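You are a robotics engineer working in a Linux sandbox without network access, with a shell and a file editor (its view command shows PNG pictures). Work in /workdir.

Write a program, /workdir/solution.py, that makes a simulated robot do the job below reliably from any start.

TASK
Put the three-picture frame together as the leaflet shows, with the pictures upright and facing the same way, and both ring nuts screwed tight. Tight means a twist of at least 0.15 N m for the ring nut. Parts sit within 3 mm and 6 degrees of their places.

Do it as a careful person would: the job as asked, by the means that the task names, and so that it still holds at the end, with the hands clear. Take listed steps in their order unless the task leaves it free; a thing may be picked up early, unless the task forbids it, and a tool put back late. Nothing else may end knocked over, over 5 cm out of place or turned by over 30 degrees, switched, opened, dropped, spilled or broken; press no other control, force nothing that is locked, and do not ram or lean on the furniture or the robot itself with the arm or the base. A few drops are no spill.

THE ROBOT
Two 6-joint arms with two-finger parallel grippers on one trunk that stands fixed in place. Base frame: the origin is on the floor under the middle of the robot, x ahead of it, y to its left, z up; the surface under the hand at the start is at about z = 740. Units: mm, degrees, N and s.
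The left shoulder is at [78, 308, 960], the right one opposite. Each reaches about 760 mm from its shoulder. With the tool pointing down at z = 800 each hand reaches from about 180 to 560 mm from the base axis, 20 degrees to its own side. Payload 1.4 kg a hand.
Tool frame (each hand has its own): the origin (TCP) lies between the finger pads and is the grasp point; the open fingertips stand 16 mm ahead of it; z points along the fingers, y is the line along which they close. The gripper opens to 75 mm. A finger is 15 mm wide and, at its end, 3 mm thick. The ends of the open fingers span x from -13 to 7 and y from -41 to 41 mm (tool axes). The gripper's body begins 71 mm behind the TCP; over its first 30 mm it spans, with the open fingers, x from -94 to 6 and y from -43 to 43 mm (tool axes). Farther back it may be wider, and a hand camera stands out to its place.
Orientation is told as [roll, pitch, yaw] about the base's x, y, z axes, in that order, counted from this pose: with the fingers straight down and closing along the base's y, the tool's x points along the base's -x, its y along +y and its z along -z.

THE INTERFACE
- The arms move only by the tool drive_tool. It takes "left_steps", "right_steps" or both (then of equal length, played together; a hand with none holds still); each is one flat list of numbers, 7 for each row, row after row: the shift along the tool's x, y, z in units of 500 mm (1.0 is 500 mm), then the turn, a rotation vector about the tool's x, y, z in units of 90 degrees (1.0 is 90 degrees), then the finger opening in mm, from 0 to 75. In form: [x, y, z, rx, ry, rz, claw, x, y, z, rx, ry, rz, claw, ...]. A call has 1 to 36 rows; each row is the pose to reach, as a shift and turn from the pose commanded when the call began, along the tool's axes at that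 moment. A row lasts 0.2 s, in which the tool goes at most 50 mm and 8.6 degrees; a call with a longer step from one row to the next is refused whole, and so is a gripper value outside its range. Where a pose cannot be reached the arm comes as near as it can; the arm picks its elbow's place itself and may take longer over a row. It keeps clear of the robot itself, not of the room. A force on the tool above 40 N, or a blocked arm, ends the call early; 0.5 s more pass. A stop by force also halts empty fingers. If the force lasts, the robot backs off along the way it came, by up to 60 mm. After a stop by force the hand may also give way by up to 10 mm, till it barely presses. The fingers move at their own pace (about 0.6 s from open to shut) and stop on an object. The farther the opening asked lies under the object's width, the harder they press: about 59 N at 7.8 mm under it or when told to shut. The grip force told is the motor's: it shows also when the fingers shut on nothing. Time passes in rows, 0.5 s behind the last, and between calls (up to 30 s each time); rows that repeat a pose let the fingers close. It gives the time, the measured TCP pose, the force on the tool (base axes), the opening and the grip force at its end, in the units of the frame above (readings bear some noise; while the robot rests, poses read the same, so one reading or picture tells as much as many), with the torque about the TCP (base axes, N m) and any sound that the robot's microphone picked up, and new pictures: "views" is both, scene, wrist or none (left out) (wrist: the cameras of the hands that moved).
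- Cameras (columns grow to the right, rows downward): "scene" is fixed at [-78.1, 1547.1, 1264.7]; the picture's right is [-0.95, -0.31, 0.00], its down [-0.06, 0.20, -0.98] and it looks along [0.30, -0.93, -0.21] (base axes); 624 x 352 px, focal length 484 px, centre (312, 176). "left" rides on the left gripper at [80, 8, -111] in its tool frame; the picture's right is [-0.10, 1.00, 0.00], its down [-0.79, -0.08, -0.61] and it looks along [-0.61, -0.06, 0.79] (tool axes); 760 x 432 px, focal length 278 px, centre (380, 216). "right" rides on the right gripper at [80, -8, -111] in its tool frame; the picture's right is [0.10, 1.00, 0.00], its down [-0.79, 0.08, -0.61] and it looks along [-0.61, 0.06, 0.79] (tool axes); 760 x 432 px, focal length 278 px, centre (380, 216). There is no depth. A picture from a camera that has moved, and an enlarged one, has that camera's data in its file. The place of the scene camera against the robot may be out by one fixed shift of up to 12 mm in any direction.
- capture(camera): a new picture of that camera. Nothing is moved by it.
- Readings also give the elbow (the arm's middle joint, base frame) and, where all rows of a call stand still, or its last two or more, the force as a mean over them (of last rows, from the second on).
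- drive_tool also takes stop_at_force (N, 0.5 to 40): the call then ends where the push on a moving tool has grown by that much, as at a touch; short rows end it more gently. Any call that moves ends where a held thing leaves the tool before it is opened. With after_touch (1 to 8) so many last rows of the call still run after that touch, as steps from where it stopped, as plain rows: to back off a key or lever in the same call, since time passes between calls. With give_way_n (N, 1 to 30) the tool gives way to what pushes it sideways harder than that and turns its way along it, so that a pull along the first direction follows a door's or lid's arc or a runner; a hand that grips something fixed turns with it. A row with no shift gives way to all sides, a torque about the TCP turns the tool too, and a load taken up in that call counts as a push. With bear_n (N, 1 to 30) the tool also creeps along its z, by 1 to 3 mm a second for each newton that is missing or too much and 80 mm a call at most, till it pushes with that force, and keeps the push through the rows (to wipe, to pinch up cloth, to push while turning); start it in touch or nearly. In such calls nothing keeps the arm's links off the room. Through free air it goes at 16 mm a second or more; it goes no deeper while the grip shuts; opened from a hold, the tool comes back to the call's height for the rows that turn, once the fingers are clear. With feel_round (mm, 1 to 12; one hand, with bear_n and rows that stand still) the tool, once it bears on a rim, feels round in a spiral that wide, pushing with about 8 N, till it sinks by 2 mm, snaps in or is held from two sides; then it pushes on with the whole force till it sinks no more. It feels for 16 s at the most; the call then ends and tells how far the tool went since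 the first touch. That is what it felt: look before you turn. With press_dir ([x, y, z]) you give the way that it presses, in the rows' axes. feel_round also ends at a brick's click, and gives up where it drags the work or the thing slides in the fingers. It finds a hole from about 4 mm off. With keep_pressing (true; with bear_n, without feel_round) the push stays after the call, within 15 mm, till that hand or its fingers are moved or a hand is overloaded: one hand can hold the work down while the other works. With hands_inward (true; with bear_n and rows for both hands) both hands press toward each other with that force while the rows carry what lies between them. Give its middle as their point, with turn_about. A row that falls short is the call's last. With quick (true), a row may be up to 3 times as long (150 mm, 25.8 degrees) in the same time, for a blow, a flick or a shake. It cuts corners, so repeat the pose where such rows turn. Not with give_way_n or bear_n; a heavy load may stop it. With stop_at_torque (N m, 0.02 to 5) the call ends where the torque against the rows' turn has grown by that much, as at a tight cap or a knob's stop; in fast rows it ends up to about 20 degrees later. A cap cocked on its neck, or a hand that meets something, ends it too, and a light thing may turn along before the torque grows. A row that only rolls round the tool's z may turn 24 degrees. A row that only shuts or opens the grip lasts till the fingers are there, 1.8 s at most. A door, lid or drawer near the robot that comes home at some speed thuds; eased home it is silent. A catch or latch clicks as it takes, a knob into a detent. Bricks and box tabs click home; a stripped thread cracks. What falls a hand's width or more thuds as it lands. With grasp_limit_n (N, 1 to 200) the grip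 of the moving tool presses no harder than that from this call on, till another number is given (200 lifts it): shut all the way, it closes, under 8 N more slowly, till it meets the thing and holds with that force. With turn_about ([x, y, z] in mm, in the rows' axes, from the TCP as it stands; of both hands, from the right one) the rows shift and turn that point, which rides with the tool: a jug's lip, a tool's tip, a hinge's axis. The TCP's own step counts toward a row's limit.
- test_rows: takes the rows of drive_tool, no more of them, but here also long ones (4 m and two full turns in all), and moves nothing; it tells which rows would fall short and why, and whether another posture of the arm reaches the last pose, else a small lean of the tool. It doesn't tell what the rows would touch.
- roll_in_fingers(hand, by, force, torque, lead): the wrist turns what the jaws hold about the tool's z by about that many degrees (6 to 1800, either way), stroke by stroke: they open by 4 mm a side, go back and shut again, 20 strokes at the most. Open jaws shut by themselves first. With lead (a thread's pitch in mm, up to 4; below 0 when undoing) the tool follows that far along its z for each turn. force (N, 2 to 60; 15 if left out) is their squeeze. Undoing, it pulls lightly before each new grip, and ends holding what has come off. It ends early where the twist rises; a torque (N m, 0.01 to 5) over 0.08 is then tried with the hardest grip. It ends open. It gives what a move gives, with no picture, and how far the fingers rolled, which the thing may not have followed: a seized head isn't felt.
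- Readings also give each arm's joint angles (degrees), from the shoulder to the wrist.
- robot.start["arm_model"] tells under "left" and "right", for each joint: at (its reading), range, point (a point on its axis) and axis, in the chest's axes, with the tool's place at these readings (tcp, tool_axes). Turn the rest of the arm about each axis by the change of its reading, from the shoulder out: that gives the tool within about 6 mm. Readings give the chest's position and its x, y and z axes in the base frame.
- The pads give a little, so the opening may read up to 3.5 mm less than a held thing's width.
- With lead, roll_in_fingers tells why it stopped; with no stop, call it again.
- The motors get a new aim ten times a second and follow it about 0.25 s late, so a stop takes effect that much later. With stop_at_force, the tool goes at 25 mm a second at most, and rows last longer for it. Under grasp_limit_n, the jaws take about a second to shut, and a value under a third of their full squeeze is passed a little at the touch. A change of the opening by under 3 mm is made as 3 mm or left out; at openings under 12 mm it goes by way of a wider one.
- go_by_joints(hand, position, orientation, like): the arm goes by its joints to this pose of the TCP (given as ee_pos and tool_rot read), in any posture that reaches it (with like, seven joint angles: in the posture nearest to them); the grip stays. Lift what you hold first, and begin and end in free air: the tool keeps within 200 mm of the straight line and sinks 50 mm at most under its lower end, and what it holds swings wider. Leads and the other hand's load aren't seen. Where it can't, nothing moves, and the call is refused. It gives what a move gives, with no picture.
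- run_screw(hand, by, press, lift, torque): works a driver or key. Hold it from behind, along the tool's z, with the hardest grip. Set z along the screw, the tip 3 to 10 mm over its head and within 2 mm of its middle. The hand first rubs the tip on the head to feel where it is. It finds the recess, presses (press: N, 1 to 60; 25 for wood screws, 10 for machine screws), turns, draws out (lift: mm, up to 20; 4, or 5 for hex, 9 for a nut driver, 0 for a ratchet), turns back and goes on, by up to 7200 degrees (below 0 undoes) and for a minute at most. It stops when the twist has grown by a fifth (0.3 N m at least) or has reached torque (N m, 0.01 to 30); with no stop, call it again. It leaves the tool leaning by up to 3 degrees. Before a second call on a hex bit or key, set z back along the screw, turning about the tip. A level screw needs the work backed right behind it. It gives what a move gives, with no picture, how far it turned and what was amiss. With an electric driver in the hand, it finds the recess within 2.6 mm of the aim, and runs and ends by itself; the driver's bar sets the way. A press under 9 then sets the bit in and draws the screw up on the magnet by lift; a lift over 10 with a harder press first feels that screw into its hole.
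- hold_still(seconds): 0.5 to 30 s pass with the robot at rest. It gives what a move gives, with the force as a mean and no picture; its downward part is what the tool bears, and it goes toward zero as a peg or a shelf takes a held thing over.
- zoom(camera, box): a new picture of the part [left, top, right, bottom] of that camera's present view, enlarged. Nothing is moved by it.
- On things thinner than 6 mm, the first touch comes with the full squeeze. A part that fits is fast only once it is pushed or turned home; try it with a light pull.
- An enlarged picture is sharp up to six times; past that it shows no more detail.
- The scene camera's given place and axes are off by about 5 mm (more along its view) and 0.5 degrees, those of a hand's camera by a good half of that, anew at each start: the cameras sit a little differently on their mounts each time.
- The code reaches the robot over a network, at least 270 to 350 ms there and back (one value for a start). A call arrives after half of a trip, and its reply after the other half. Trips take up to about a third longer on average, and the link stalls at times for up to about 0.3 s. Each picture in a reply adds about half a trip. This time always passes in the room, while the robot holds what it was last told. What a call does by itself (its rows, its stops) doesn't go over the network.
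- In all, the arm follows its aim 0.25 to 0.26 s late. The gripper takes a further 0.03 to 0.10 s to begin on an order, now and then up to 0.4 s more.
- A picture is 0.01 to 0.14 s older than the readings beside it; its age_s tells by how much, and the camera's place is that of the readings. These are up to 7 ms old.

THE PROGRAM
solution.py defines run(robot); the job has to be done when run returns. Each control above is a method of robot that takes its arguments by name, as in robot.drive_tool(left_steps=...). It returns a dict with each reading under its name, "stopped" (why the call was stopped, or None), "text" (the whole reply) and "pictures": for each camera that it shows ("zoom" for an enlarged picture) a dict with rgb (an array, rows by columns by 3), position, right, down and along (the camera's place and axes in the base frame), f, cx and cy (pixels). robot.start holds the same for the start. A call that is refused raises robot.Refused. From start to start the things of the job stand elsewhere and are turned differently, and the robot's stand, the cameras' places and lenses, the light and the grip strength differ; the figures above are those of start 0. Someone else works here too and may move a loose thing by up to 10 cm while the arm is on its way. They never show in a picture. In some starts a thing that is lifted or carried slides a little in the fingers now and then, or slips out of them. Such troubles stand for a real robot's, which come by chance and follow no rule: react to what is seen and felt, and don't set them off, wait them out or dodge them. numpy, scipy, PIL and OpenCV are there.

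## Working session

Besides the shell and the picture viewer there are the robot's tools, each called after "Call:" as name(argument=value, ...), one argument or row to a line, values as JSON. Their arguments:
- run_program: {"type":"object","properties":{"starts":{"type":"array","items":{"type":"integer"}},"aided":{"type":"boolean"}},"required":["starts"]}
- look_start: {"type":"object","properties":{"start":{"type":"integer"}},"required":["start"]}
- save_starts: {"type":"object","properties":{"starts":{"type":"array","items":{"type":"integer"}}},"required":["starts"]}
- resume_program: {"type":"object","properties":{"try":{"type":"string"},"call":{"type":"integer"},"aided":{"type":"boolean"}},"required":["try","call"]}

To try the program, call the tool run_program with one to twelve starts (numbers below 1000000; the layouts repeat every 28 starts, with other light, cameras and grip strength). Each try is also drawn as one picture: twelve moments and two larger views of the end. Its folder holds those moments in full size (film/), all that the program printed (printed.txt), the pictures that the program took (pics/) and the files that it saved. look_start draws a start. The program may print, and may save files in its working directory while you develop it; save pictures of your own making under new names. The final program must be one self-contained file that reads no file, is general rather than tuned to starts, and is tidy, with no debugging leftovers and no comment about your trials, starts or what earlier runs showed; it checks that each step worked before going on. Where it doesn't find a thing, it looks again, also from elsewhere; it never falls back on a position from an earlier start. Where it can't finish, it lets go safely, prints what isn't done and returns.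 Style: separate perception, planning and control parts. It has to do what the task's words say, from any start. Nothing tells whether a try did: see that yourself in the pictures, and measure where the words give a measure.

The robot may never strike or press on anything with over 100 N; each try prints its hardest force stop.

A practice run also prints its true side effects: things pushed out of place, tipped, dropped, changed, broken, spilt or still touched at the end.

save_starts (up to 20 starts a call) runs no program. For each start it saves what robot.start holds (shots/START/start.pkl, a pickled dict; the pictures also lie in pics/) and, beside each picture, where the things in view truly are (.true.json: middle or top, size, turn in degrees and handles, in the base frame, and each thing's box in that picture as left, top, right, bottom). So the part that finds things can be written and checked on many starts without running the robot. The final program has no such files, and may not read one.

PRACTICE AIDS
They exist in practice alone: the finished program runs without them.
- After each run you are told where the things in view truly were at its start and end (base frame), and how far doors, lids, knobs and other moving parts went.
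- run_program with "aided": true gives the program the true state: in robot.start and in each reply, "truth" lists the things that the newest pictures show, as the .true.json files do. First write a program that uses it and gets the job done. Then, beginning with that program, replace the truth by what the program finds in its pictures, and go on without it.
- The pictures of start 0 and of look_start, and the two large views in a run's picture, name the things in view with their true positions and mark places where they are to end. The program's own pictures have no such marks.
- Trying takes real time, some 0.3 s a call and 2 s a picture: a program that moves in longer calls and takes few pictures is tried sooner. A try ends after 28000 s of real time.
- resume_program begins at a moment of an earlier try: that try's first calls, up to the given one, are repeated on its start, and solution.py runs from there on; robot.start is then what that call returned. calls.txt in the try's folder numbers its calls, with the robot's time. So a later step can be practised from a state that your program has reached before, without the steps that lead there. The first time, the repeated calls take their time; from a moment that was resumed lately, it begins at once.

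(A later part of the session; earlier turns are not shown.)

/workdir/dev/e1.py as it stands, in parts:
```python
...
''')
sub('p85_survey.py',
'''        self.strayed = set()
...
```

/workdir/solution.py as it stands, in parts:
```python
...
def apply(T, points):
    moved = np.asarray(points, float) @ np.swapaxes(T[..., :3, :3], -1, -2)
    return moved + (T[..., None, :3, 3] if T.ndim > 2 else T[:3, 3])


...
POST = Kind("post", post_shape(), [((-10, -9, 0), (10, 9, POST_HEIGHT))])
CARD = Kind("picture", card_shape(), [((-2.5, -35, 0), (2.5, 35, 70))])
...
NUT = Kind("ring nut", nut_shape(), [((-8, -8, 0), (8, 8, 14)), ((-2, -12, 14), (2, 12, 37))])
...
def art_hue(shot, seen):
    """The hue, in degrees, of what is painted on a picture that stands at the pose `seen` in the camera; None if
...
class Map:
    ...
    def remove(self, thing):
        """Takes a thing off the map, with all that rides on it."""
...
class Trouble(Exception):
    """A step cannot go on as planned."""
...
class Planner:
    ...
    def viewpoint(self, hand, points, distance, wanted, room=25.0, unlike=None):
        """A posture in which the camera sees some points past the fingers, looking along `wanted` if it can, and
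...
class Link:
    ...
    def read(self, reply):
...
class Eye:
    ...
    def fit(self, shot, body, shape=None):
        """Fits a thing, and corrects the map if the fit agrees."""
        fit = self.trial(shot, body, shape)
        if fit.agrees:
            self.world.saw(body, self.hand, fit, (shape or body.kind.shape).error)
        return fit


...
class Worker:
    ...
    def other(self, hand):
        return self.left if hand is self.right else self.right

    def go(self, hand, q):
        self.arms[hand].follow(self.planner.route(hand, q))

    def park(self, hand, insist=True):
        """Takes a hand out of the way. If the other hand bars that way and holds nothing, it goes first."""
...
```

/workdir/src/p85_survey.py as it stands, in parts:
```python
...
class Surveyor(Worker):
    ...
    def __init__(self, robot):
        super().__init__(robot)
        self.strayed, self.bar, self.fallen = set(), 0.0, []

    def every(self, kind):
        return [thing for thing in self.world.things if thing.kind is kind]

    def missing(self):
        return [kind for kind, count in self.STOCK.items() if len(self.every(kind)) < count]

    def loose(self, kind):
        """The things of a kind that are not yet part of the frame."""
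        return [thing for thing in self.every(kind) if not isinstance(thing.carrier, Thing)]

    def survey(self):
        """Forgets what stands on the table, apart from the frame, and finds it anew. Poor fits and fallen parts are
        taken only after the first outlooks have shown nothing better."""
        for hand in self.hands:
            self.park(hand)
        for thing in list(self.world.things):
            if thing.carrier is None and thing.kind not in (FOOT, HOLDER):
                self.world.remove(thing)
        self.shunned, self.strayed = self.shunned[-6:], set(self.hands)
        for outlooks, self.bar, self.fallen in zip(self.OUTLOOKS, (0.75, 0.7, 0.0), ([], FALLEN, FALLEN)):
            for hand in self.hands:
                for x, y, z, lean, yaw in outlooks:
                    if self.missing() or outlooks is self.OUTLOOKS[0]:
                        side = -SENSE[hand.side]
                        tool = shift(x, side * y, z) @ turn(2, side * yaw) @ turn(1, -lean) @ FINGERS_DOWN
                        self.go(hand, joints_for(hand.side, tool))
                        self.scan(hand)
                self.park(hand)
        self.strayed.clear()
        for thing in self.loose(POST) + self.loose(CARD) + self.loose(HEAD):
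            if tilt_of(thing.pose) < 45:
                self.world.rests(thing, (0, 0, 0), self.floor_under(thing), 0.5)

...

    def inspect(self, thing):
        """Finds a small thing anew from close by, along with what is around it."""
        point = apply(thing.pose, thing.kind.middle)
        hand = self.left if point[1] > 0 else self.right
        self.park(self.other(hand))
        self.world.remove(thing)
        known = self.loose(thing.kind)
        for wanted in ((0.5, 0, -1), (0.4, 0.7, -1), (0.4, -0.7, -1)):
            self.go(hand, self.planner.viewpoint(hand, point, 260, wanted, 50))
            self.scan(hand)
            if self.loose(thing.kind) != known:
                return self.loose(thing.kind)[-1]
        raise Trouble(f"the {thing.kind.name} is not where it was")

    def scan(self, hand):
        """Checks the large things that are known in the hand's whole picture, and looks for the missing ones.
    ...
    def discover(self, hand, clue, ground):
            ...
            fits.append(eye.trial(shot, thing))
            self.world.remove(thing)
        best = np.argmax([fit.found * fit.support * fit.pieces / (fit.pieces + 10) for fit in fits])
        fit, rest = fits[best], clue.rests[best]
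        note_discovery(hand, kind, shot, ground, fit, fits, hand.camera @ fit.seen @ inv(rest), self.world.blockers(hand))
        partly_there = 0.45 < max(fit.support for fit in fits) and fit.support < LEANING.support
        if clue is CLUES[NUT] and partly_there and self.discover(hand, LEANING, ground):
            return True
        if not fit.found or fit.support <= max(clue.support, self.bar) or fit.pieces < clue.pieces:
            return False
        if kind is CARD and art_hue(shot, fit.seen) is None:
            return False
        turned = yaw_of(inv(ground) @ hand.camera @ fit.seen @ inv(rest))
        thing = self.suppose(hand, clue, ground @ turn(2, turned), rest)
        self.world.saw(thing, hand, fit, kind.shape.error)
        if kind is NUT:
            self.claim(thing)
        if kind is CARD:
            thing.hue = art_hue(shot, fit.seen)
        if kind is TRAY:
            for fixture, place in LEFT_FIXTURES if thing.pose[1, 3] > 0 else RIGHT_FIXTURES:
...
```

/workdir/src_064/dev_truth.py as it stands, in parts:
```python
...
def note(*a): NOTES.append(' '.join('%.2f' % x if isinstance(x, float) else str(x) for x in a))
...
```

```bash
cd /workdir && cat src/p80_skills.py; grep -n "def viewpoint" -A32 src/p60_plan.py; cat src/dev_survey.py src/dev_full.py
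```

```text
# ======================================================================================================================
# Control: skills
# ======================================================================================================================

Lookout = namedtuple("Lookout", "hand joints")
SHUT = 1.5
# Where one try after another is aimed, in units of the tolerance, in case the pictures mislead a little.
DITHER = 1.3 * np.array([(0, 0), (0, 0), (0, 0), (1, 0), (-1, 0), (0, 1), (0, -1), (0, 0)])


def sparing_step(J, miss):
    """The step that mends most of a miss with the fewest joints, since each joint that moves adds its own error."""
    count = J.shape[1]
    masks = lattice(*[(0, 1)] * count)[1:]
    steps = np.array([-np.linalg.solve((J * mask).T @ (J * mask) + 0.05 * np.eye(count), (J * mask).T @ miss)
                      for mask in masks])
    return np.clip(steps[np.argmin(np.linalg.norm(miss + steps @ J.T, axis=1) + 0.3 * masks.sum(1))], -3, 3)


class Worker:
    """Looks at things, takes them, carries them and lowers them into places."""

    def __init__(self, robot):
        self.world = Map()
        self.link, self.planner = Link(robot, self.world), Planner(self.world)
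        self.left, self.right = self.hands = tuple(self.world.hands.values())
        self.arms = {hand: Arm(self.link, hand) for hand in self.hands}
        self.eyes = {hand: Eye(self.link, hand) for hand in self.hands}
        self.move, self.home, self.taken, self.shunned = None, None, None, []

    def other(self, hand):
        return self.left if hand is self.right else self.right

    def go(self, hand, q):
        self.arms[hand].follow(self.planner.route(hand, q))

    def park(self, hand, insist=True):
        """Takes a hand out of the way. If the other hand bars that way and holds nothing, it goes first."""
        q = joints_for(hand.side, shift(260, -430 * SENSE[hand.side], 1000) @ FINGERS_DOWN)
        if np.abs(q - hand.joints).max() > 3:
            try:
                path = self.planner.route(hand, q)
            except Trouble:
                if not insist or self.planner.load(self.other(hand)):
                    raise
                self.park(self.other(hand), False)
                path = self.planner.route(hand, q)
            self.arms[hand].follow(path)

    def calibrate(self, hand):
        """Finds where the camera sits on the hand, from the fingers that it sees."""
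        for opening in (30, 48):
            self.arms[hand].set_jaws(opening)
            shot = self.eyes[hand].shoot(apply(hand.pose, [(0, -opening / 2, 5), (0, opening / 2, 5)]))
            self.eyes[hand].fit(shot, hand, finger_shape(hand.opening))

    def look(self, hand, thing, *others, frame=None, margin=10.0):
        """Fits a thing, and others with it, in the closest picture of it (or of the points `frame`) that the camera
        gives from where it is. Returns the share of its outline that is there; nought unless it was found, along
        with one of the others at least."""
        shot = self.eyes[hand].shoot(apply(thing.pose, thing.kind.balls[:, :3]) if frame is None else frame, margin)
        around = [self.eyes[hand].fit(shot, body).found for body in others]
        fit = self.eyes[hand].fit(shot, thing)
        return fit.support * (fit.found and (any(around) or not others))

    def look_from(self, lookouts, frames, thing, *others, margin=10.0):
        """The same for several frames from each lookout; a lookout without joint angles is where its hand is."""
        def way(lookout):
            return 0 if lookout.joints is None else np.abs(lookout.joints - lookout.hand.joints).max()

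        found = []
        for lookout in sorted(lookouts, key=way):
            if way(lookout) > 3:
                self.go(*lookout)
            found.append(any([self.look(lookout.hand, thing, *others, frame=frame, margin=margin) for frame in frames]))
        return found

    def approach(self, hand, thing, grip):
        """Brings the open fingers around a thing; returns by how much they miss the grip."""
        arm = self.arms[hand]

        def tool(back=0.0):
            return stance(thing) @ grip.tool @ shift(z=-back)

        self.park(self.other(hand))
        arm.set_jaws(grip.opening, 1)
        self.go(hand, hand.joints_for(tool(45)))
        self.shunned.append(tool())
        least = 0.68 if thing.kind is HEAD else 0.5     # half of a rail's outline fits any long edge
        if self.look(hand, thing, margin=15) < least:
            self.world.loosen(thing, spread([3] * 3, [3] * 3))
            if self.look(hand, thing, margin=25) < least:
                raise Trouble(f"the {thing.kind.name} is not where it was")
        room = min((grip.opening - grip.width) / 2 - 1.5, 3.0)
        for tries in range(7):
            arm.glide(tool(22), pace=8, learn=0.7)
            self.look(hand, thing)
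            note('  near', offset(tool(22), hand.pose))
            if abs(offset(hand.pose, tool(22))[1]) < room + 0.08 * tries:
                break
            arm.glide(tool(40), pace=10, learn=0)
        arm.glide(shift(z=-grip.sink) @ tool(), pace=7, learn=0)
        high = (hand.pose - tool())[2, 3]
        if 1.7 < high < 5:
            arm.dip((high + grip.sink) / (hand.pose - hand.tool_at(hand.joints + np.eye(6)[1]))[2, 3])
            note('  lower', high, (hand.pose - tool())[2, 3])
        return offset(tool(), hand.pose)

    def take(self, hand, thing, grip):
        arm, miss = self.arms[hand], self.approach(hand, thing, grip)
        if miss[2] < -4.5:
            note('take', thing.kind.name, hand.side, 'miss', miss)
            raise Trouble(f"the fingers do not get around the {thing.kind.name}")
        for rider in self.world.things:
            if rider.carrier is thing:
                self.world.hand_over(rider, None)
        self.home, self.taken = thing.pose, hand.pose
        tool = inv(thing.pose) @ stance(thing) @ grip.tool @ nudge(miss * (1, 0, 1, 0, 1, 0))
        arm.set_jaws(0, 2, grasp_limit_n=grip.squeeze)
        note('take', thing.kind.name, hand.side, 'miss', miss, 'width', hand.opening)
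        widths = (RING_WIDTH, RING_THICKNESS) if grip.width == RING_WIDTH else (grip.width,)
        if not any(max(width - 5, SHUT) < hand.opening < width + 1.5 for width in widths):
            raise Trouble(f"the {thing.kind.name} is not in the fingers")
        doubt = spread(2, 1, 2, 5, 8, 5) if thing.kind is NUT else spread(1, 0.3, 1, 0.4, 1.5, 0.4)
        self.world.put(thing, inv(tool), recast(doubt, tool), hand)
        arm.glide(shift(z=25) @ hand.pose, pace=8, learn=0)
        self.check_hold(thing)
        self.shunned.pop()

    def drag(self, nut, grips):
        """Hooks the fingertips into the ring of a lying nut that is hard to grip, and draws it into the open."""
        hand, hook, way = self.planner.best_drag(nut, grips)
        arm = self.arms[hand]
        self.park(self.other(hand))
        arm.set_jaws(0, 1)
        self.go(hand, hand.joints_for(shift(z=35) @ stance(nut) @ hook.tool))
        for height in (22, 16, -hook.sink):
            if not self.look(hand, nut, margin=15) and height > 20:
                raise Trouble("the ring nut is not where it was")
            arm.glide(shift(z=height) @ stance(nut) @ hook.tool, learn=0.7 * (height > 0))
            note('  hook', height, hand.pose[:3, 3] - (stance(nut) @ hook.tool)[:3, 3])
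        arm.glide(pose(way) @ shift(z=-hook.sink) @ stance(nut) @ hook.tool, pace=4, learn=0)
        note('  dragged', way, hand.pose[:3, 3] - (stance(nut) @ hook.tool)[:3, 3])
        self.world.put(nut, pose(way) @ nut.pose, spread([10] * 3, [30] * 3))
        arm.glide(shift(z=35) @ hand.pose, pace=8, learn=0)
        arm.set_jaws(WIDEST, 1)

    def check_hold(self, thing, *others, lookouts=(), frames=(None,)):
        """Looks at a thing in the fingers, where it may have slid. A nut may have spun, too, so that it is now held
        by the faces of its ring."""
        hand = thing.carrier
        if hand.opening < SHUT:
            raise Trouble(f"the {thing.kind.name} has slipped out of the fingers")
        if thing.kind is NUT and hand.opening < RING_THICKNESS + 1.5 and abs(thing.place[1, 0]) < 0.7:
            self.world.put(thing, thing.place @ turn(2, 90), spread(1, 4, 3, 6, 3, 5), hand)
        for slide, margin in ((spread(0.3, 0.05, 0.3, 0.1, 0.5, 0.1), 10), (spread(4, 0.3, 4, 1, 8, 1), 25)):
            self.world.loosen(thing, recast(slide, inv(thing.place)))
            found = self.look_from(lookouts or [Lookout(hand, None)], frames, thing, *others, margin=margin)
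            if all(found):
                break
        if not any(found):
            raise Trouble(f"the {thing.kind.name} is not seen where it should be")

    def carry(self, thing, place):
        self.go(thing.carrier, thing.carrier.joints_for(place @ inv(thing.place)))

    def let_go(self, thing, opening):
        hand = thing.carrier
        self.world.hand_over(thing, None)
        self.world.loosen(thing, spread([1] * 3, [1] * 3))
        self.arms[hand].set_jaws(opening, 3)
        self.arms[hand].glide(hand.pose @ shift(z=-40), pace=10, learn=0)

    def put_down(self, thing, place, opening):
        """Lowers a thing till it is stopped, and tries a little to the side where that happens too early."""
        arm = self.arms[thing.carrier]
        self.carry(thing, shift(z=20) @ place)
        for aside in 2 * DITHER[2:7]:
            if aside.any():
                arm.glide(shift(z=10) @ thing.carrier.pose, shift(*aside, 20) @ place @ inv(thing.place), learn=0)
            with suppress(Trouble):
                self.check_hold(thing)
            for depth in (5, 9, 13):
                arm.glide(shift(*aside, -depth) @ place @ inv(thing.place), pace=4, learn=0)
                note('put down', depth, thing.pose[:3, 3] - place[:3, 3])
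                if thing.pose[2, 3] - place[2, 3] > 2.5 - depth:
                    break
            if thing.pose[2, 3] - place[2, 3] < 6:
                break
        self.let_go(thing, opening)

    def put_back(self, thing, opening):
        """Lets go of a thing with the hand just where it took it, however the thing lies in the fingers."""
        hand = thing.carrier
        self.world.put(thing, inv(self.taken) @ self.home, np.eye(6), hand)
        self.carry(thing, shift(z=20) @ self.home)
        self.arms[hand].glide(self.taken, pace=4, learn=0)
        self.let_go(thing, opening)

    def fetch(self, thing, grips, goals, spots=()):
        """Gets a thing into a hand in such a way that it can be brought to one of the goals."""
        for _ in range(5):
            if thing.carrier is None:
                self.move = move = self.planner.next_move(thing, grips, goals, spots, self.shunned)
                note('move', thing.kind.name, '%.2f' % move.cost, move.hand.side, 'lean %.0f' % (180 - tilt_of(move.grip.tool)), move.grip.width, move.place[:3, 3], move.final)
                if not np.isfinite(move.cost):
                    break
                self.take(move.hand, thing, move.grip)
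            if self.move.final:
                costs = [np.abs(offset(stack([goal])[0], self.move.place)).max() / 300 for goal in goals]
                return self.move._replace(place=self.planner.easiest(thing, self.move.grip, goals, costs))
            spots = [spot for spot in spots if np.abs(offset(spot, self.move.place)).max() > 5]
            turns, grip = np.arange(-30, 31, 10), self.move.grip
            places = pose(self.move.place[:3, 3]) @ turn(2, turns) @ pose(R=self.move.place[:3, :3])
            self.put_down(thing, self.planner.easiest(thing, grip, places, np.abs(turns) / 15), grip.opening)
            self.world.loosen(thing, spread([1] * 3, [2] * 3))
            self.look(self.move.hand, thing)
        raise Trouble(f"no way was found to take the {thing.kind.name}")

    def held(self):
        """The thing that is in the fingers, if any. One that has slipped out is taken off the map."""
        thing = next((thing for thing in self.world.things if isinstance(thing.carrier, Hand)), None)
        if thing and thing.carrier.opening < SHUT:
            self.world.remove(thing)
            return None
        return thing

    def caught(self, thing):
        """Whether a held thing is still among others, so that it would drag them along."""
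        return self.planner.clearance(thing.pose[None], thing.kind.balls, [thing])[0] < 0

    def draw_clear(self, hand):
        """Takes a hand straight up, till it is clear of everything along with what it holds."""
        poses = shift(z=np.arange(0.0, 121, 10)) @ hand.pose
        poses = poses[np.minimum.accumulate(np.isfinite(hand.joints_for(poses)).all(1))]
        clear = np.flatnonzero(self.planner.room(hand, hand.joints_for(poses)) > 15) if len(poses) else []
        if len(poses) > 1 and 0 not in clear:
            self.arms[hand].glide(poses[clear[0] if len(clear) else -1], pace=8, learn=0)

    def aim(self, thing, base, place, points, look, within, height=8.0):
        """Hovers a held thing over its pose `place` on `base`, such that a dip of the shoulder brings its `points`
        `within` so many mm (along x and y) of where they are then. `look()` brings the map up to date.
        Returns the degrees of dip for each mm, and the height that the thing hovers at."""
        hand = thing.carrier
        arm, joints = self.arms[hand], [0, 1, 2, 5][:2 + len(points)]

        def misses(q):
            now, lower = (apply(inv(base.pose) @ hand.tool_at(q + dip * np.eye(6)[1]) @ thing.place, points)
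                          for dip in (0, 1))
            away = now - apply(place, points)
            aside = (away - (lower - now) * away[:, 2:] / (lower - now)[:, 2:])[:, :2]
            return np.r_[(aside / within).ravel(), (away[:, 2].min() - height) / 3], (now - lower)[:, 2].mean()

        def askew():
            now = inv(base.pose) @ thing.pose
            return np.abs(offset(place, now)[3:]).max() > 2.5 or np.ptp(apply(now, points)[:, 2]) > 6

        for trims in range(24):
            if trims == 0 or askew():
                arm.glide(*(base.pose @ shift(z=np.array([height + 10, height + 2])) @ place @ inv(thing.place)),
                          about=apply(thing.place, points).mean(0), learn=0.7)
                note('  level', offset(base.pose @ place, thing.pose)[3:], arm.centre)
            else:
                miss = misses(hand.joints)[0]
                J = np.array([misses(hand.joints + 0.1 * np.eye(6)[k])[0] - miss for k in joints]).T / 0.1
                arm.trim(np.eye(6)[joints].T @ sparing_step(J, miss))
            if trims == 0 or trims % 5 == 4 or np.abs(misses(hand.joints)[0]).max() < 1 + 0.06 * trims:
                look()
            miss, sink = misses(hand.joints)
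            note('  aim', trims, miss[:-1].reshape(-1, 2).ravel() * np.tile(within, len(points)), 'h %.1f' % (height + 3 * miss[-1]), offset(base.pose @ place, thing.pose)[3:])
            if np.abs(miss).max() < 1 + 0.06 * trims and not askew():
                return 1 / sink, height + 3 * miss[-1]
        raise Trouble(f"the {thing.kind.name} cannot be brought over its place")

    def peck(self, thing, base, place, points, look, within, depth, tries=0):
        """Aims, and dips to `depth` mm below the place. Returns the degrees of dip for each mm."""
        rate, height = self.aim(thing, base, shift(*DITHER[tries] * within) @ place, points, look, within)
        self.arms[thing.carrier].dip(rate * (height + depth))
        note('  PECK c%d' % CALLS[0], *(apply(inv(base.pose) @ thing.pose, points) - apply(place, points)))
        return rate

    def lower(self, thing, base, places, about=(0, 0, 0), pace=4.0):
        """Leads a held thing through poses on `base`, with its point `about` on straight lines."""
        tools = base.pose @ stack(places) @ inv(thing.place)
        self.arms[thing.carrier].glide(*tools, about=apply(thing.place, about), pace=pace, learn=0)
146:    def viewpoint(self, hand, points, distance, wanted, room=25.0, unlike=None):
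147-        """A posture in which the camera sees some points past the fingers, looking along `wanted` if it can, and
148-        well away from the direction `unlike`."""
149-        points = np.reshape(points, (-1, 3))
150-        middle, ray = points.mean(0), unit(np.array([-0.36, 0, 1]))
151-        azimuth = np.degrees(np.arctan2(*(middle - shoulder(hand.side))[1::-1]))
152-        swing, lean, roll, far = lattice(range(-90, 91, 30), range(-10, 71, 10), range(-90, 91, 30), (1.0, 1.25, 1.6)).T
153-        R = turn(2, azimuth + swing) @ turn(1, -lean) @ turn(2, roll) @ FINGERS_DOWN
154-        poses = pose(middle) @ R @ pose(-hand.mount[:3, 3] - np.outer(distance * far, ray))
155-        q, seen = hand.joints_for(poses), apply(inv(poses @ hand.mount), points)
156-        fingers = (inv(hand.mount), gripper_boxes(hand.opening), 2.0)
157-        lost = hidden(seen.reshape(-1, 3), [fingers]).reshape(len(poses), -1)
158-        lost |= (np.abs(seen[..., :2]) > seen[..., 2:] * (1.3, 0.73)).any(-1)
159-        cost = 0.5 * strain(q) + np.abs(q - hand.joints).max(1) / 150 + 2 * (far - 1) + 4 * lost.mean(1)
160-        sights = R[:, :3, :3] @ ray
161-        cost += 3 * (1 - (sights @ unit(np.atleast_2d(wanted)).T).max(1))
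162-        if unlike is not None:
163-            cost += 30 * np.maximum(sights @ unit(unlike) - 0.9, 0)
164-        screens = [(hand.camera @ place, boxes, grow) for place, boxes, grow in self.world.blockers(hand, hand)]
165-        order = np.argsort(cost)[:np.isfinite(cost).sum()]
166-        for some in (order[k:k + 60] for k in range(0, len(order), 60)):
167-            for k in some[(self.room(hand, q[some]) > room) & (self.elbow_room(hand, q[some]) > 40)]:
168-                back = inv(poses[k] @ hand.mount)
169-                sight = apply(back, [middle])
170-                if not hidden(sight - 30 * unit(sight), [(back @ T, boxes, grow) for T, boxes, grow in screens])[0]:
171-                    return q[k]
172-        raise Trouble(f"the {hand.side} camera cannot be brought there")
173-
174-    def effort(self, hand, places, grips, but=(), gap=3.0):
175-        """How awkward each grip is on a thing at these places (the first is where it is taken or let go), with the
176-        hand's way in and way up; infinite where it is impossible."""
177-        tools = stack([places])[None] @ stack([grip.tool for grip in grips])[:, None]
178-        ways = np.concatenate([tools[:, :1] @ shift(z=-45), tools, shift(z=25) @ tools[:, -1:]], 1)
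def AGAIN(attempt): return False
def run(robot):
  try:
    w = Assembly(robot)
    for h in w.hands: w.park(h); w.calibrate(h)
    w.survey(); report(w)
  except Exception: traceback.print_exc()
  finally: dump()

_run = run
def step_done(job, name):
    note('DONE c%d' % CALLS[0], 't%d' % LOG[-1]['t'], name); checkpoint(job, 'c%d' % CALLS[0]); NOTES.pop(); dump_notes()
def on_trouble(job): pass
def dump_notes(): open('notes.txt', 'w').write('\n'.join(NOTES) + '\n')
def run(robot):
    try: _run(robot)
    except Exception: traceback.print_exc(); note('CRASH', traceback.format_exc()[-300:])
    finally: dump()
```

```bash
cd /workdir && rm -rf src_065 && cp -r src src_065 && python3 - <<'E'
import sys; sys.path.insert(0,'dev'); from sub import *
sub('p85_survey.py',
"""        self.strayed, self.bar, self.fallen = set(), 0.0, []
""","""        self.strayed, self.bar, self.fallen, self.hints = set(), 0.0, [], []
""",
"""        self.shunned, self.strayed = self.shunned[-6:], set(self.hands)
""","""        self.shunned, self.strayed, self.hints = self.shunned[-6:], set(self.hands), []
""",
"""        self.strayed.clear()
        for thing in self.loose(POST)""","""        self.strayed.clear()
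        self.follow_hints()
        for thing in self.loose(POST)""",
'''    def inspect(self, thing):
        """Finds a small thing anew from close by, along with what is around it."""
        point = apply(thing.pose, thing.kind.middle)
        hand = self.left if point[1] > 0 else self.right
        self.park(self.other(hand))
        self.world.remove(thing)
        known = self.loose(thing.kind)
        for wanted in ((0.5, 0, -1), (0.4, 0.7, -1), (0.4, -0.7, -1)):
            self.go(hand, self.planner.viewpoint(hand, point, 260, wanted, 50))
            self.scan(hand)
            if self.loose(thing.kind) != known:
                return self.loose(thing.kind)[-1]
        raise Trouble(f"the {thing.kind.name} is not where it was")
''','''    def follow_hints(self):
        """Looks from close by at the two places where most of a missing part's outline has shown."""
        visited = []
        for _, kind, point in sorted(self.hints, key=lambda hint: -hint[0]):
            taken = visited + [apply(thing.pose, kind.middle) for thing in self.every(kind)]
            if kind in self.missing() and len(visited) < 2 and all(np.linalg.norm(point - at) > 30 for at in taken):
                visited.append(point)
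                note('HINT', kind.name, point)
                with suppress(Trouble):
                    self.find_near(kind, point)
                for hand in self.hands:
                    self.park(hand)

    def inspect(self, thing):
        """Finds a small thing anew."""
        self.world.remove(thing)
        return self.find_near(thing.kind, apply(thing.pose, thing.kind.middle))

    def find_near(self, kind, point):
        """Finds a small thing from close by, along with what is around it."""
        hand, known = self.left if point[1] > 0 else self.right, self.loose(kind)
        self.park(self.other(hand))
        for wanted in ((0.5, 0, -1), (0.4, 0.7, -1), (0.4, -0.7, -1)):
            self.go(hand, self.planner.viewpoint(hand, point, 260, wanted, 50))
            self.scan(hand)
            if self.loose(kind) != known:
                return self.loose(kind)[-1]
        raise Trouble(f"the {kind.name} is not where it was")
''',
"""        if not fit.found or fit.support <= max(clue.support, self.bar) or fit.pieces < clue.pieces:
            return False
        if kind is CARD and art_hue(shot, fit.seen) is None:
            return False
""","""        if not fit.found or kind is CARD and art_hue(shot, fit.seen) is None:
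            return False
        if fit.support <= max(clue.support, self.bar) or fit.pieces < clue.pieces:
            if kind in (POST, CARD, NUT):
                self.hints.append((fit.support, kind, apply(hand.camera @ fit.seen, kind.middle)))
            return False
""")
E
./mk.sh src/dev_truth.py src/dev_survey.py && python3 -c "import ast;ast.parse(open('solution.py').read())"
```

```text
(no output)
```

Call:
run_program(
  starts=[226],
  aided=true,
)

```text
start 226: the program ran to its end; ended at 150 s after 78 calls; force stops 0; side effects: none; picture: runs/066_start226/film.png
truly, at the start (base frame, mm): grooved post middle [302.0, 237.0, 788.0], turned -92.0 degrees; grooved post middle [298.0, 147.0, 788.0], turned -92.0 degrees; grooved post middle [372.0, 234.0, 788.0], turned -92.0 degrees; grooved post middle [368.0, 144.0, 788.0], turned -92.0 degrees; small flower picture middle [405.0, -495.0, 780.0], turned -84.0 degrees; small elephant picture middle [306.0, -505.0, 780.0], turned -84.0 degrees; small fish picture middle [505.0, -485.0, 780.0], turned -84.0 degrees; head rail middle [396.0, -397.0, 753.0], turned 6.0 degrees; ring nut middle [493.0, 162.0, 751.0], turned -165.0 degrees; ring nut middle [527.0, 235.0, 751.0], turned 62.0 degrees; foot rail middle [415.0, -130.0, 815.0], turned -90.0 degrees; frame holder middle [415.0, -130.0, 753.0], turned -90.0 degrees; small picture tray middle [402.0, -459.0, 749.0], turned -84.0 degrees; frame post tray middle [400.0, 183.0, 748.0], turned -92.0 degrees
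truly, at the end (base frame, mm): grooved post middle [302.0, 237.0, 788.0], turned -92.0 degrees; grooved post middle [298.0, 147.0, 788.0], turned -92.0 degrees; grooved post middle [372.0, 234.0, 788.0], turned -92.0 degrees; grooved post middle [368.0, 144.0, 788.0], turned -92.0 degrees; small flower picture middle [405.0, -495.0, 780.0], turned -84.0 degrees; small elephant picture middle [306.0, -505.0, 780.0], turned -84.0 degrees; small fish picture middle [505.0, -485.0, 780.0], turned -84.0 degrees; head rail middle [396.0, -397.0, 753.0], turned 6.0 degrees; ring nut middle [493.0, 162.0, 751.0], turned -165.0 degrees; ring nut middle [527.0, 235.0, 751.0], turned 62.0 degrees; small picture tray middle [402.0, -459.0, 749.0], turned -84.0 degrees; frame post tray middle [400.0, 183.0, 748.0], turned -92.0 degrees; foot rail middle [415.0, -130.0, 815.0], turned -90.0 degrees; frame holder middle [415.0, -130.0, 753.0], turned -90.0 degrees
```

```bash
cd /workdir && W=220 ./nt 066_start226 | grep 'picture\|HINT\|missing\|CRASH'
```

```text
D v30 r picture score 0.21 LOST sup [0.37 0.26 0.24] 17 at 412,-386 tilt 1 dz 6 true 109
D v33 r picture score 0.68  sup [0.77 0.76 0.74] 34 at 403,-503 tilt 1 dz -3 true 8
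D v34 r picture score 0.54  sup [0.88 0.86 0.83] 31 at 499,-485 tilt 0 dz -2 true 6
D v35 r picture score 0.26  sup [0.68 0.66 0.46] 33 at 298,-506 tilt 0 dz -0 true 8
D v119 r picture score 0.33 LOST sup [0.50 0.45 0.41] 28 at 298,-503 tilt 1 dz -3 true 8
HINT picture [300.96 -507.09 778.75]
D v126 r picture score 0.49  sup [0.84 0.84 0.84] 32 at 301,-506 tilt 1 dz -1 true 5
R picture [-4.26 -3.30 -0.04] yaw -1 tilt 0/0 small flower p 3
R picture [-4.71 -4.14 -0.04] yaw -0 tilt 0/0 small fish pic -122
R picture [-4.91 -1.46 -0.16] yaw -1 tilt 0/0 small elephant 41
R missing []
```

```bash
cd /workdir && ./mk.sh src/dev_truth.py src/dev_full.py && python3 -c "import ast;ast.parse(open('solution.py').read())"
```

```text
(no output)
```

Call:
run_program(
  starts=[235,236,237,238,239,240,241,242,243,252],
  aided=true,
)

```text
start 235: the program ran to its end; ended at 1592 s after 799 calls; force stops 0; side effects: none; picture: runs/067_start235/film.png
truly, at the start (base frame, mm): grooved post middle [404.0, 319.0, 788.0], turned -89.0 degrees; grooved post middle [406.0, 229.0, 788.0], turned -89.0 degrees; grooved post middle [474.0, 321.0, 788.0], turned -89.0 degrees; grooved post middle [476.0, 231.0, 788.0], turned -89.0 degrees; small flower picture middle [480.0, -391.0, 780.0], turned -84.0 degrees; small elephant picture middle [380.0, -401.0, 780.0], turned -84.0 degrees; small fish picture middle [579.0, -382.0, 780.0], turned -84.0 degrees; head rail middle [470.0, -294.0, 753.0], turned 6.0 degrees; ring nut middle [653.0, 322.0, 752.0], turned 19.0 degrees; ring nut middle [576.0, 233.0, 763.0], turned -89.0 degrees; foot rail middle [515.0, -30.0, 815.0], turned -90.0 degrees; frame holder middle [515.0, -30.0, 753.0], turned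 -90.0 degrees; small picture tray middle [476.0, -356.0, 749.0], turned -84.0 degrees; frame post tray middle [505.0, 272.0, 748.0], turned -89.0 degrees
truly, at the end (base frame, mm): grooved post middle [516.0, 92.0, 810.0], turned -90.0 degrees; grooved post middle [515.0, -151.0, 810.0], turned 90.0 degrees; grooved post middle [516.0, 11.0, 810.0], turned -90.0 degrees; grooved post middle [515.0, -70.0, 810.0], turned -90.0 degrees; small flower picture middle [516.0, 51.0, 812.0], turned -90.0 degrees; small elephant picture middle [515.0, -30.0, 812.0], turned -90.0 degrees; small fish picture middle [515.0, -110.0, 812.0], turned -90.0 degrees; head rail middle [515.0, -30.0, 856.0], turned 90.0 degrees; ring nut middle [516.0, 111.0, 882.0], turned 20.0 degrees; ring nut middle [515.0, -171.0, 882.0], turned -114.0 degrees; small picture tray middle [476.0, -356.0, 749.0], turned -84.0 degrees; frame post tray middle [505.0, 272.0, 748.0], turned -89.0 degrees
The frame is put together.

start 236: the program ran to its end; ended at 1812 s after 915 calls; force stops 0; side effects: none; picture: runs/067_start236/film.png
truly, at the start (base frame, mm): grooved post middle [392.0, 292.0, 788.0], turned -93.0 degrees; grooved post middle [387.0, 202.0, 788.0], turned -93.0 degrees; grooved post middle [461.0, 289.0, 788.0], turned -93.0 degrees; grooved post middle [457.0, 199.0, 788.0], turned -93.0 degrees; small flower picture middle [493.0, -476.0, 780.0], turned -90.0 degrees; small elephant picture middle [393.0, -476.0, 780.0], turned -90.0 degrees; small fish picture middle [593.0, -476.0, 780.0], turned -90.0 degrees; head rail middle [493.0, -378.0, 753.0], turned 0.0 degrees; ring nut middle [622.0, 204.0, 751.0], turned 82.0 degrees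; ring nut middle [637.0, 62.0, 746.0], turned 117.0 degrees; small picture tray middle [493.0, -440.0, 749.0], turned -90.0 degrees; frame post tray middle [489.0, 237.0, 748.0], turned -93.0 degrees
truly, at the end (base frame, mm): grooved post middle [516.0, -8.0, 810.0], turned -90.0 degrees; grooved post middle [515.0, -170.0, 810.0], turned -90.0 degrees; grooved post middle [515.0, -89.0, 810.0], turned -91.0 degrees; grooved post middle [515.0, -251.0, 810.0], turned -90.0 degrees; small flower picture middle [516.0, -48.0, 812.0], turned -90.0 degrees; small elephant picture middle [515.0, -129.0, 812.0], turned -90.0 degrees; small fish picture middle [515.0, -210.0, 812.0], turned -90.0 degrees; head rail middle [515.0, -129.0, 856.0], turned 90.0 degrees; ring nut middle [515.0, -270.0, 882.0], turned 29.0 degrees; ring nut middle [516.0, 12.0, 882.0], turned 24.0 degrees; small picture tray middle [493.0, -440.0, 749.0], turned -90.0 degrees; frame post tray middle [489.0, 237.0, 748.0], turned -93.0 degrees
The frame is put together.

start 237: the program ran to its end; ended at 1814 s after 930 calls; force stops 0; side effects: none; picture: runs/067_start237/film.png
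truly, at the start (base frame, mm): grooved post middle [349.0, 263.0, 788.0], turned -88.0 degrees; grooved post middle [352.0, 173.0, 788.0], turned -88.0 degrees; grooved post middle [419.0, 265.0, 788.0], turned -88.0 degrees; grooved post middle [422.0, 175.0, 788.0], turned -88.0 degrees; small flower picture middle [429.0, -426.0, 780.0], turned -90.0 degrees; small elephant picture middle [329.0, -426.0, 780.0], turned -90.0 degrees; small fish picture middle [529.0, -426.0, 780.0], turned -90.0 degrees; head rail middle [429.0, -328.0, 753.0], turned 0.0 degrees; ring nut middle [527.0, 153.0, 751.0], turned -43.0 degrees; ring nut middle [537.0, 216.0, 751.0], turned 41.0 degrees; foot rail middle [465.0, -80.0, 815.0], turned -90.0 degrees; frame holder middle [465.0, -80.0, 753.0], turned -90.0 degrees; frame post tray middle [451.0, 216.0, 748.0], turned -88.0 degrees; small picture tray middle [429.0, -390.0, 749.0], turned -90.0 degrees
truly, at the end (base frame, mm): grooved post middle [465.0, 41.0, 810.0], turned -90.0 degrees; grooved post middle [465.0, -121.0, 810.0], turned 90.0 degrees; grooved post middle [465.0, -40.0, 810.0], turned -90.0 degrees; grooved post middle [465.0, -202.0, 810.0], turned 90.0 degrees; small flower picture middle [466.0, 0.0, 812.0], turned -90.0 degrees; small elephant picture middle [465.0, -80.0, 812.0], turned -90.0 degrees; small fish picture middle [465.0, -161.0, 812.0], turned -90.0 degrees; head rail middle [465.0, -80.0, 856.0], turned 90.0 degrees; ring nut middle [466.0, 61.0, 882.0], turned 28.0 degrees; ring nut middle [465.0, -221.0, 882.0], turned -30.0 degrees; small picture tray middle [429.0, -390.0, 749.0], turned -90.0 degrees; frame post tray middle [451.0, 216.0, 748.0], turned -88.0 degrees
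Trouble: the right arm was stopped: stopped in row 6 (right hand): the held thing left the tool; the commanded pose is now the measured one.
The frame is put together.

start 238: the program ran to its end; ended at 2123 s after 1153 calls; force stops 0; side effects: none; picture: runs/067_start238/film.png
truly, at the start (base frame, mm): grooved post middle [346.0, 419.0, 788.0], turned -94.0 degrees; grooved post middle [339.0, 329.0, 788.0], turned -94.0 degrees; grooved post middle [416.0, 413.0, 788.0], turned -94.0 degrees; grooved post middle [409.0, 324.0, 788.0], turned -94.0 degrees; small flower picture middle [448.0, -342.0, 780.0], turned -86.0 degrees; small elephant picture middle [348.0, -350.0, 780.0], turned -86.0 degrees; small fish picture middle [548.0, -334.0, 780.0], turned -86.0 degrees; head rail middle [440.0, -244.0, 753.0], turned 4.0 degrees; ring nut middle [514.0, 356.0, 751.0], turned 161.0 degrees; ring nut middle [633.0, 201.0, 746.0], turned 7.0 degrees; frame post tray middle [442.0, 361.0, 748.0], turned -94.0 degrees; small picture tray middle [445.0, -306.0, 749.0], turned -86.0 degrees; foot rail middle [465.0, 20.0, 815.0], turned -90.0 degrees; frame holder middle [465.0, 20.0, 753.0], turned -90.0 degrees
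truly, at the end (base frame, mm): grooved post middle [465.0, 61.0, 810.0], turned -90.0 degrees; grooved post middle [465.0, 142.0, 810.0], turned 90.0 degrees; grooved post middle [465.0, -20.0, 810.0], turned -90.0 degrees; grooved post middle [464.0, -101.0, 810.0], turned 89.0 degrees; small flower picture middle [465.0, 101.0, 812.0], turned -90.0 degrees; small elephant picture middle [465.0, 20.0, 812.0], turned -90.0 degrees; small fish picture middle [465.0, -60.0, 812.0], turned -90.0 degrees; head rail middle [464.0, 20.0, 856.0], turned 90.0 degrees; ring nut middle [465.0, -121.0, 882.0], turned -77.0 degrees; ring nut middle [465.0, 161.0, 882.0], turned -60.0 degrees; frame post tray middle [442.0, 361.0, 748.0], turned -94.0 degrees; small picture tray middle [445.0, -306.0, 749.0], turned -86.0 degrees
Trouble: the post does not go into its socket.
Trouble: the left arm was stopped: stopped in row 9 (left hand): the held thing left the tool; the commanded pose is now the measured one.
The frame is put together.

start 239: the program ran to its end; ended at 1567 s after 814 calls; force stops 0; side effects: none; picture: runs/067_start239/film.png
truly, at the start (base frame, mm): grooved post middle [307.0, 389.0, 788.0], turned -92.0 degrees; grooved post middle [305.0, 299.0, 788.0], turned -92.0 degrees; grooved post middle [377.0, 387.0, 788.0], turned -92.0 degrees; grooved post middle [375.0, 297.0, 788.0], turned -92.0 degrees; small flower picture middle [405.0, -356.0, 780.0], turned -83.0 degrees; small elephant picture middle [306.0, -369.0, 780.0], turned -83.0 degrees; small fish picture middle [504.0, -343.0, 780.0], turned -83.0 degrees; head rail middle [392.0, -259.0, 753.0], turned 7.0 degrees; ring nut middle [555.0, 331.0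, 752.0], turned 172.0 degrees; ring nut middle [522.0, 264.0, 751.0], turned -16.0 degrees; small picture tray middle [400.0, -320.0, 749.0], turned -83.0 degrees; frame post tray middle [406.0, 336.0, 748.0], turned -92.0 degrees
truly, at the end (base frame, mm): grooved post middle [415.0, 61.0, 810.0], turned -90.0 degrees; grooved post middle [415.0, 142.0, 810.0], turned 90.0 degrees; grooved post middle [414.0, -101.0, 810.0], turned 90.0 degrees; grooved post middle [415.0, -20.0, 810.0], turned -90.0 degrees; small flower picture middle [415.0, 102.0, 812.0], turned -90.0 degrees; small elephant picture middle [415.0, 20.0, 812.0], turned -90.0 degrees; small fish picture middle [415.0, -61.0, 812.0], turned -91.0 degrees; head rail middle [415.0, 20.0, 856.0], turned 90.0 degrees; ring nut middle [415.0, 162.0, 882.0], turned 60.0 degrees; ring nut middle [415.0, -120.0, 882.0], turned 42.0 degrees; frame post tray middle [406.0, 336.0, 748.0], turned -92.0 degrees; small picture tray middle [400.0, -320.0, 749.0], turned -83.0 degrees
The frame is put together.

start 240: the program ran to its end; ended at 1874 s after 907 calls; force stops 0; side effects: none; picture: runs/067_start240/film.png
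truly, at the start (base frame, mm): grooved post middle [343.0, 262.0, 788.0], turned -99.0 degrees; grooved post middle [330.0, 173.0, 788.0], turned -99.0 degrees; grooved post middle [412.0, 252.0, 788.0], turned -99.0 degrees; grooved post middle [399.0, 163.0, 788.0], turned -99.0 degrees; small flower picture middle [445.0, -507.0, 780.0], turned -85.0 degrees; small elephant picture middle [346.0, -516.0, 780.0], turned -85.0 degrees; small fish picture middle [545.0, -498.0, 780.0], turned -85.0 degrees; head rail middle [437.0, -410.0, 753.0], turned 5.0 degrees; ring nut middle [636.0, 195.0, 746.0], turned 2.0 degrees; ring nut middle [519.0, 127.0, 751.0], turned -53.0 degrees; foot rail middle [465.0, -130.0, 815.0], turned -90.0 degrees; frame holder middle [465.0, -130.0, 753.0], turned -90.0 degrees; frame post tray middle [434.0, 198.0, 748.0], turned -99.0 degrees; small picture tray middle [442.0, -471.0, 749.0], turned -85.0 degrees
truly, at the end (base frame, mm): grooved post middle [465.0, -8.0, 810.0], turned -90.0 degrees; grooved post middle [465.0, -170.0, 810.0], turned -90.0 degrees; grooved post middle [465.0, -89.0, 810.0], turned -90.0 degrees; grooved post middle [465.0, -251.0, 810.0], turned -90.0 degrees; small flower picture middle [465.0, -48.0, 812.0], turned -90.0 degrees; small elephant picture middle [465.0, -129.0, 812.0], turned -90.0 degrees; small fish picture middle [465.0, -210.0, 812.0], turned -90.0 degrees; head rail middle [465.0, -130.0, 856.0], turned 90.0 degrees; ring nut middle [466.0, 11.0, 882.0], turned 124.0 degrees; ring nut middle [465.0, -271.0, 882.0], turned -51.0 degrees; small picture tray middle [442.0, -471.0, 749.0], turned -85.0 degrees; frame post tray middle [435.0, 198.0, 748.0], turned -99.0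 degrees; foot rail middle [465.0, -130.0, 815.0], turned -90.0 degrees; frame holder middle [465.0, -130.0, 753.0], turned -90.0 degrees
Trouble: the fingers do not get around the ring nut.
Trouble: the right arm was stopped: stopped in row 10 (right hand): the held thing left the tool; the commanded pose is now the measured one.
The frame is put together.

start 241: the program ran to its end; ended at 1782 s after 941 calls; force stops 0; side effects: none; picture: runs/067_start241/film.png
truly, at the start (base frame, mm): grooved post middle [382.0, 387.0, 788.0], turned -88.0 degrees; grooved post middle [385.0, 297.0, 788.0], turned -88.0 degrees; grooved post middle [452.0, 389.0, 788.0], turned -88.0 degrees; grooved post middle [455.0, 299.0, 788.0], turned -88.0 degrees; small flower picture middle [453.0, -395.0, 780.0], turned -87.0 degrees; small elephant picture middle [353.0, -400.0, 780.0], turned -87.0 degrees; small fish picture middle [553.0, -390.0, 780.0], turned -87.0 degrees; head rail middle [448.0, -297.0, 753.0], turned 3.0 degrees; ring nut middle [586.0, 319.0, 751.0], turned -14.0 degrees; ring nut middle [572.0, 265.0, 751.0], turned 77.0 degrees; frame post tray middle [484.0, 340.0, 748.0], turned -88.0 degrees; small picture tray middle [451.0, -359.0, 749.0], turned -87.0 degrees; foot rail middle [465.0, -30.0, 815.0], turned -90.0 degrees; frame holder middle [465.0, -30.0, 753.0], turned -90.0 degrees
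truly, at the end (base frame, mm): grooved post middle [465.0, 92.0, 810.0], turned 90.0 degrees; grooved post middle [465.0, 11.0, 810.0], turned -90.0 degrees; grooved post middle [465.0, -70.0, 810.0], turned -90.0 degrees; grooved post middle [465.0, -151.0, 810.0], turned 89.0 degrees; small flower picture middle [465.0, 51.0, 812.0], turned -90.0 degrees; small elephant picture middle [465.0, -30.0, 812.0], turned -90.0 degrees; small fish picture middle [465.0, -111.0, 812.0], turned -90.0 degrees; head rail middle [465.0, -29.0, 856.0], turned 90.0 degrees; ring nut middle [466.0, 111.0, 882.0], turned -50.0 degrees; ring nut middle [464.0, -171.0, 882.0], turned -35.0 degrees; small picture tray middle [451.0, -359.0, 749.0], turned -87.0 degrees; frame post tray middle [484.0, 340.0, 748.0], turned -88.0 degrees
The frame is put together.

start 242: the program ran to its end; ended at 1664 s after 841 calls; force stops 0; side effects: none; picture: runs/067_start242/film.png
truly, at the start (base frame, mm): grooved post middle [329.0, 282.0, 788.0], turned -94.0 degrees; grooved post middle [323.0, 193.0, 788.0], turned -94.0 degrees; grooved post middle [399.0, 277.0, 788.0], turned -94.0 degrees; grooved post middle [393.0, 188.0, 788.0], turned -94.0 degrees; small flower picture middle [442.0, -442.0, 780.0], turned -87.0 degrees; small elephant picture middle [342.0, -447.0, 780.0], turned -87.0 degrees; small fish picture middle [542.0, -437.0, 780.0], turned -87.0 degrees; head rail middle [437.0, -344.0, 753.0], turned 3.0 degrees; ring nut middle [531.0, 191.0, 751.0], turned -121.0 degrees; ring nut middle [560.0, 275.0, 751.0], turned 39.0 degrees; foot rail middle [465.0, -80.0, 815.0], turned -90.0 degrees; frame holder middle [465.0, -80.0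, 753.0], turned -90.0 degrees; frame post tray middle [426.0, 225.0, 748.0], turned -94.0 degrees
truly, at the end (base frame, mm): grooved post middle [465.0, 42.0, 810.0], turned -90.0 degrees; grooved post middle [465.0, -120.0, 810.0], turned 90.0 degrees; grooved post middle [465.0, -39.0, 810.0], turned 90.0 degrees; grooved post middle [465.0, -201.0, 810.0], turned 90.0 degrees; small flower picture middle [465.0, 2.0, 812.0], turned -90.0 degrees; small elephant picture middle [465.0, -80.0, 812.0], turned -91.0 degrees; small fish picture middle [464.0, -160.0, 812.0], turned -90.0 degrees; head rail middle [465.0, -79.0, 856.0], turned 90.0 degrees; ring nut middle [464.0, -221.0, 882.0], turned -54.0 degrees; ring nut middle [466.0, 61.0, 882.0], turned 28.0 degrees; small picture tray middle [440.0, -406.0, 749.0], turned -87.0 degrees; frame post tray middle [426.0, 225.0, 748.0], turned -94.0 degrees
The frame is put together.

start 243: the program ran to its end; ended at 1523 s after 837 calls; force stops 0; side effects: none; picture: runs/067_start243/film.png
truly, at the start (base frame, mm): grooved post middle [299.0, 474.0, 788.0], turned -98.0 degrees; grooved post middle [286.0, 385.0, 788.0], turned -98.0 degrees; grooved post middle [368.0, 464.0, 788.0], turned -98.0 degrees; grooved post middle [356.0, 375.0, 788.0], turned -98.0 degrees; small flower picture middle [397.0, -298.0, 780.0], turned -94.0 degrees; small elephant picture middle [298.0, -292.0, 780.0], turned -94.0 degrees; small fish picture middle [497.0, -305.0, 780.0], turned -94.0 degrees; head rail middle [404.0, -201.0, 753.0], turned -4.0 degrees; ring nut middle [509.0, 369.0, 751.0], turned 108.0 degrees; ring nut middle [473.0, 418.0, 751.0], turned 118.0 degrees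; foot rail middle [415.0, 70.0, 815.0], turned -90.0 degrees; frame holder middle [415.0, 70.0, 753.0], turned -90.0 degrees; frame post tray middle [391.0, 411.0, 748.0], turned -98.0 degrees; small picture tray middle [400.0, -263.0, 749.0], turned -94.0 degrees
truly, at the end (base frame, mm): grooved post middle [415.0, 111.0, 810.0], turned -90.0 degrees; grooved post middle [415.0, 192.0, 810.0], turned 90.0 degrees; grooved post middle [415.0, -51.0, 810.0], turned -90.0 degrees; grooved post middle [415.0, 30.0, 810.0], turned -90.0 degrees; small flower picture middle [415.0, 152.0, 812.0], turned -90.0 degrees; small elephant picture middle [415.0, 71.0, 812.0], turned -90.0 degrees; small fish picture middle [415.0, -10.0, 812.0], turned -90.0 degrees; head rail middle [415.0, 70.0, 856.0], turned 90.0 degrees; ring nut middle [415.0, 212.0, 882.0], turned 59.0 degrees; ring nut middle [414.0, -70.0, 882.0], turned 49.0 degrees; frame post tray middle [391.0, 411.0, 748.0], turned -98.0 degrees; small picture tray middle [400.0, -263.0, 749.0], turned -94.0 degrees; foot rail middle [415.0, 71.0, 815.0], turned -90.0 degrees
The frame is put together.

start 252: the program ran to its end; ended at 1688 s after 833 calls; force stops 0; side effects: none; picture: runs/067_start252/film.png
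truly, at the start (base frame, mm): grooved post middle [358.0, 239.0, 788.0], turned -96.0 degrees; grooved post middle [349.0, 149.0, 788.0], turned -96.0 degrees; grooved post middle [427.0, 232.0, 788.0], turned -96.0 degrees; grooved post middle [418.0, 142.0, 788.0], turned -96.0 degrees; small flower picture middle [439.0, -479.0, 780.0], turned -92.0 degrees; small elephant picture middle [339.0, -477.0, 780.0], turned -92.0 degrees; small fish picture middle [539.0, -482.0, 780.0], turned -92.0 degrees; head rail middle [442.0, -381.0, 753.0], turned -2.0 degrees; ring nut middle [597.0, 177.0, 751.0], turned -161.0 degrees; ring nut middle [535.0, 88.0, 751.0], turned -138.0 degrees; foot rail middle [465.0, -130.0, 815.0], turned -90.0 degrees; frame holder middle [465.0, -130.0, 753.0], turned -90.0 degrees; small picture tray middle [440.0, -443.0, 749.0], turned -92.0 degrees; frame post tray middle [452.0, 179.0, 748.0], turned -96.0 degrees
truly, at the end (base frame, mm): grooved post middle [466.0, -8.0, 810.0], turned 90.0 degrees; grooved post middle [465.0, -170.0, 810.0], turned -91.0 degrees; grooved post middle [466.0, -89.0, 810.0], turned -90.0 degrees; grooved post middle [465.0, -251.0, 810.0], turned -90.0 degrees; small flower picture middle [466.0, -49.0, 812.0], turned -90.0 degrees; small elephant picture middle [465.0, -130.0, 812.0], turned -91.0 degrees; small fish picture middle [465.0, -211.0, 812.0], turned -90.0 degrees; head rail middle [465.0, -129.0, 856.0], turned 90.0 degrees; ring nut middle [465.0, 11.0, 882.0], turned 18.0 degrees; ring nut middle [464.0, -271.0, 882.0], turned 49.0 degrees; small picture tray middle [440.0, -443.0, 749.0], turned -92.0 degrees; frame post tray middle [452.0, 179.0, 748.0], turned -96.0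 degrees; foot rail middle [465.0, -130.0, 815.0], turned -90.0 degrees; frame holder middle [465.0, -130.0, 753.0], turned -90.0 degrees
The frame is put together.
```

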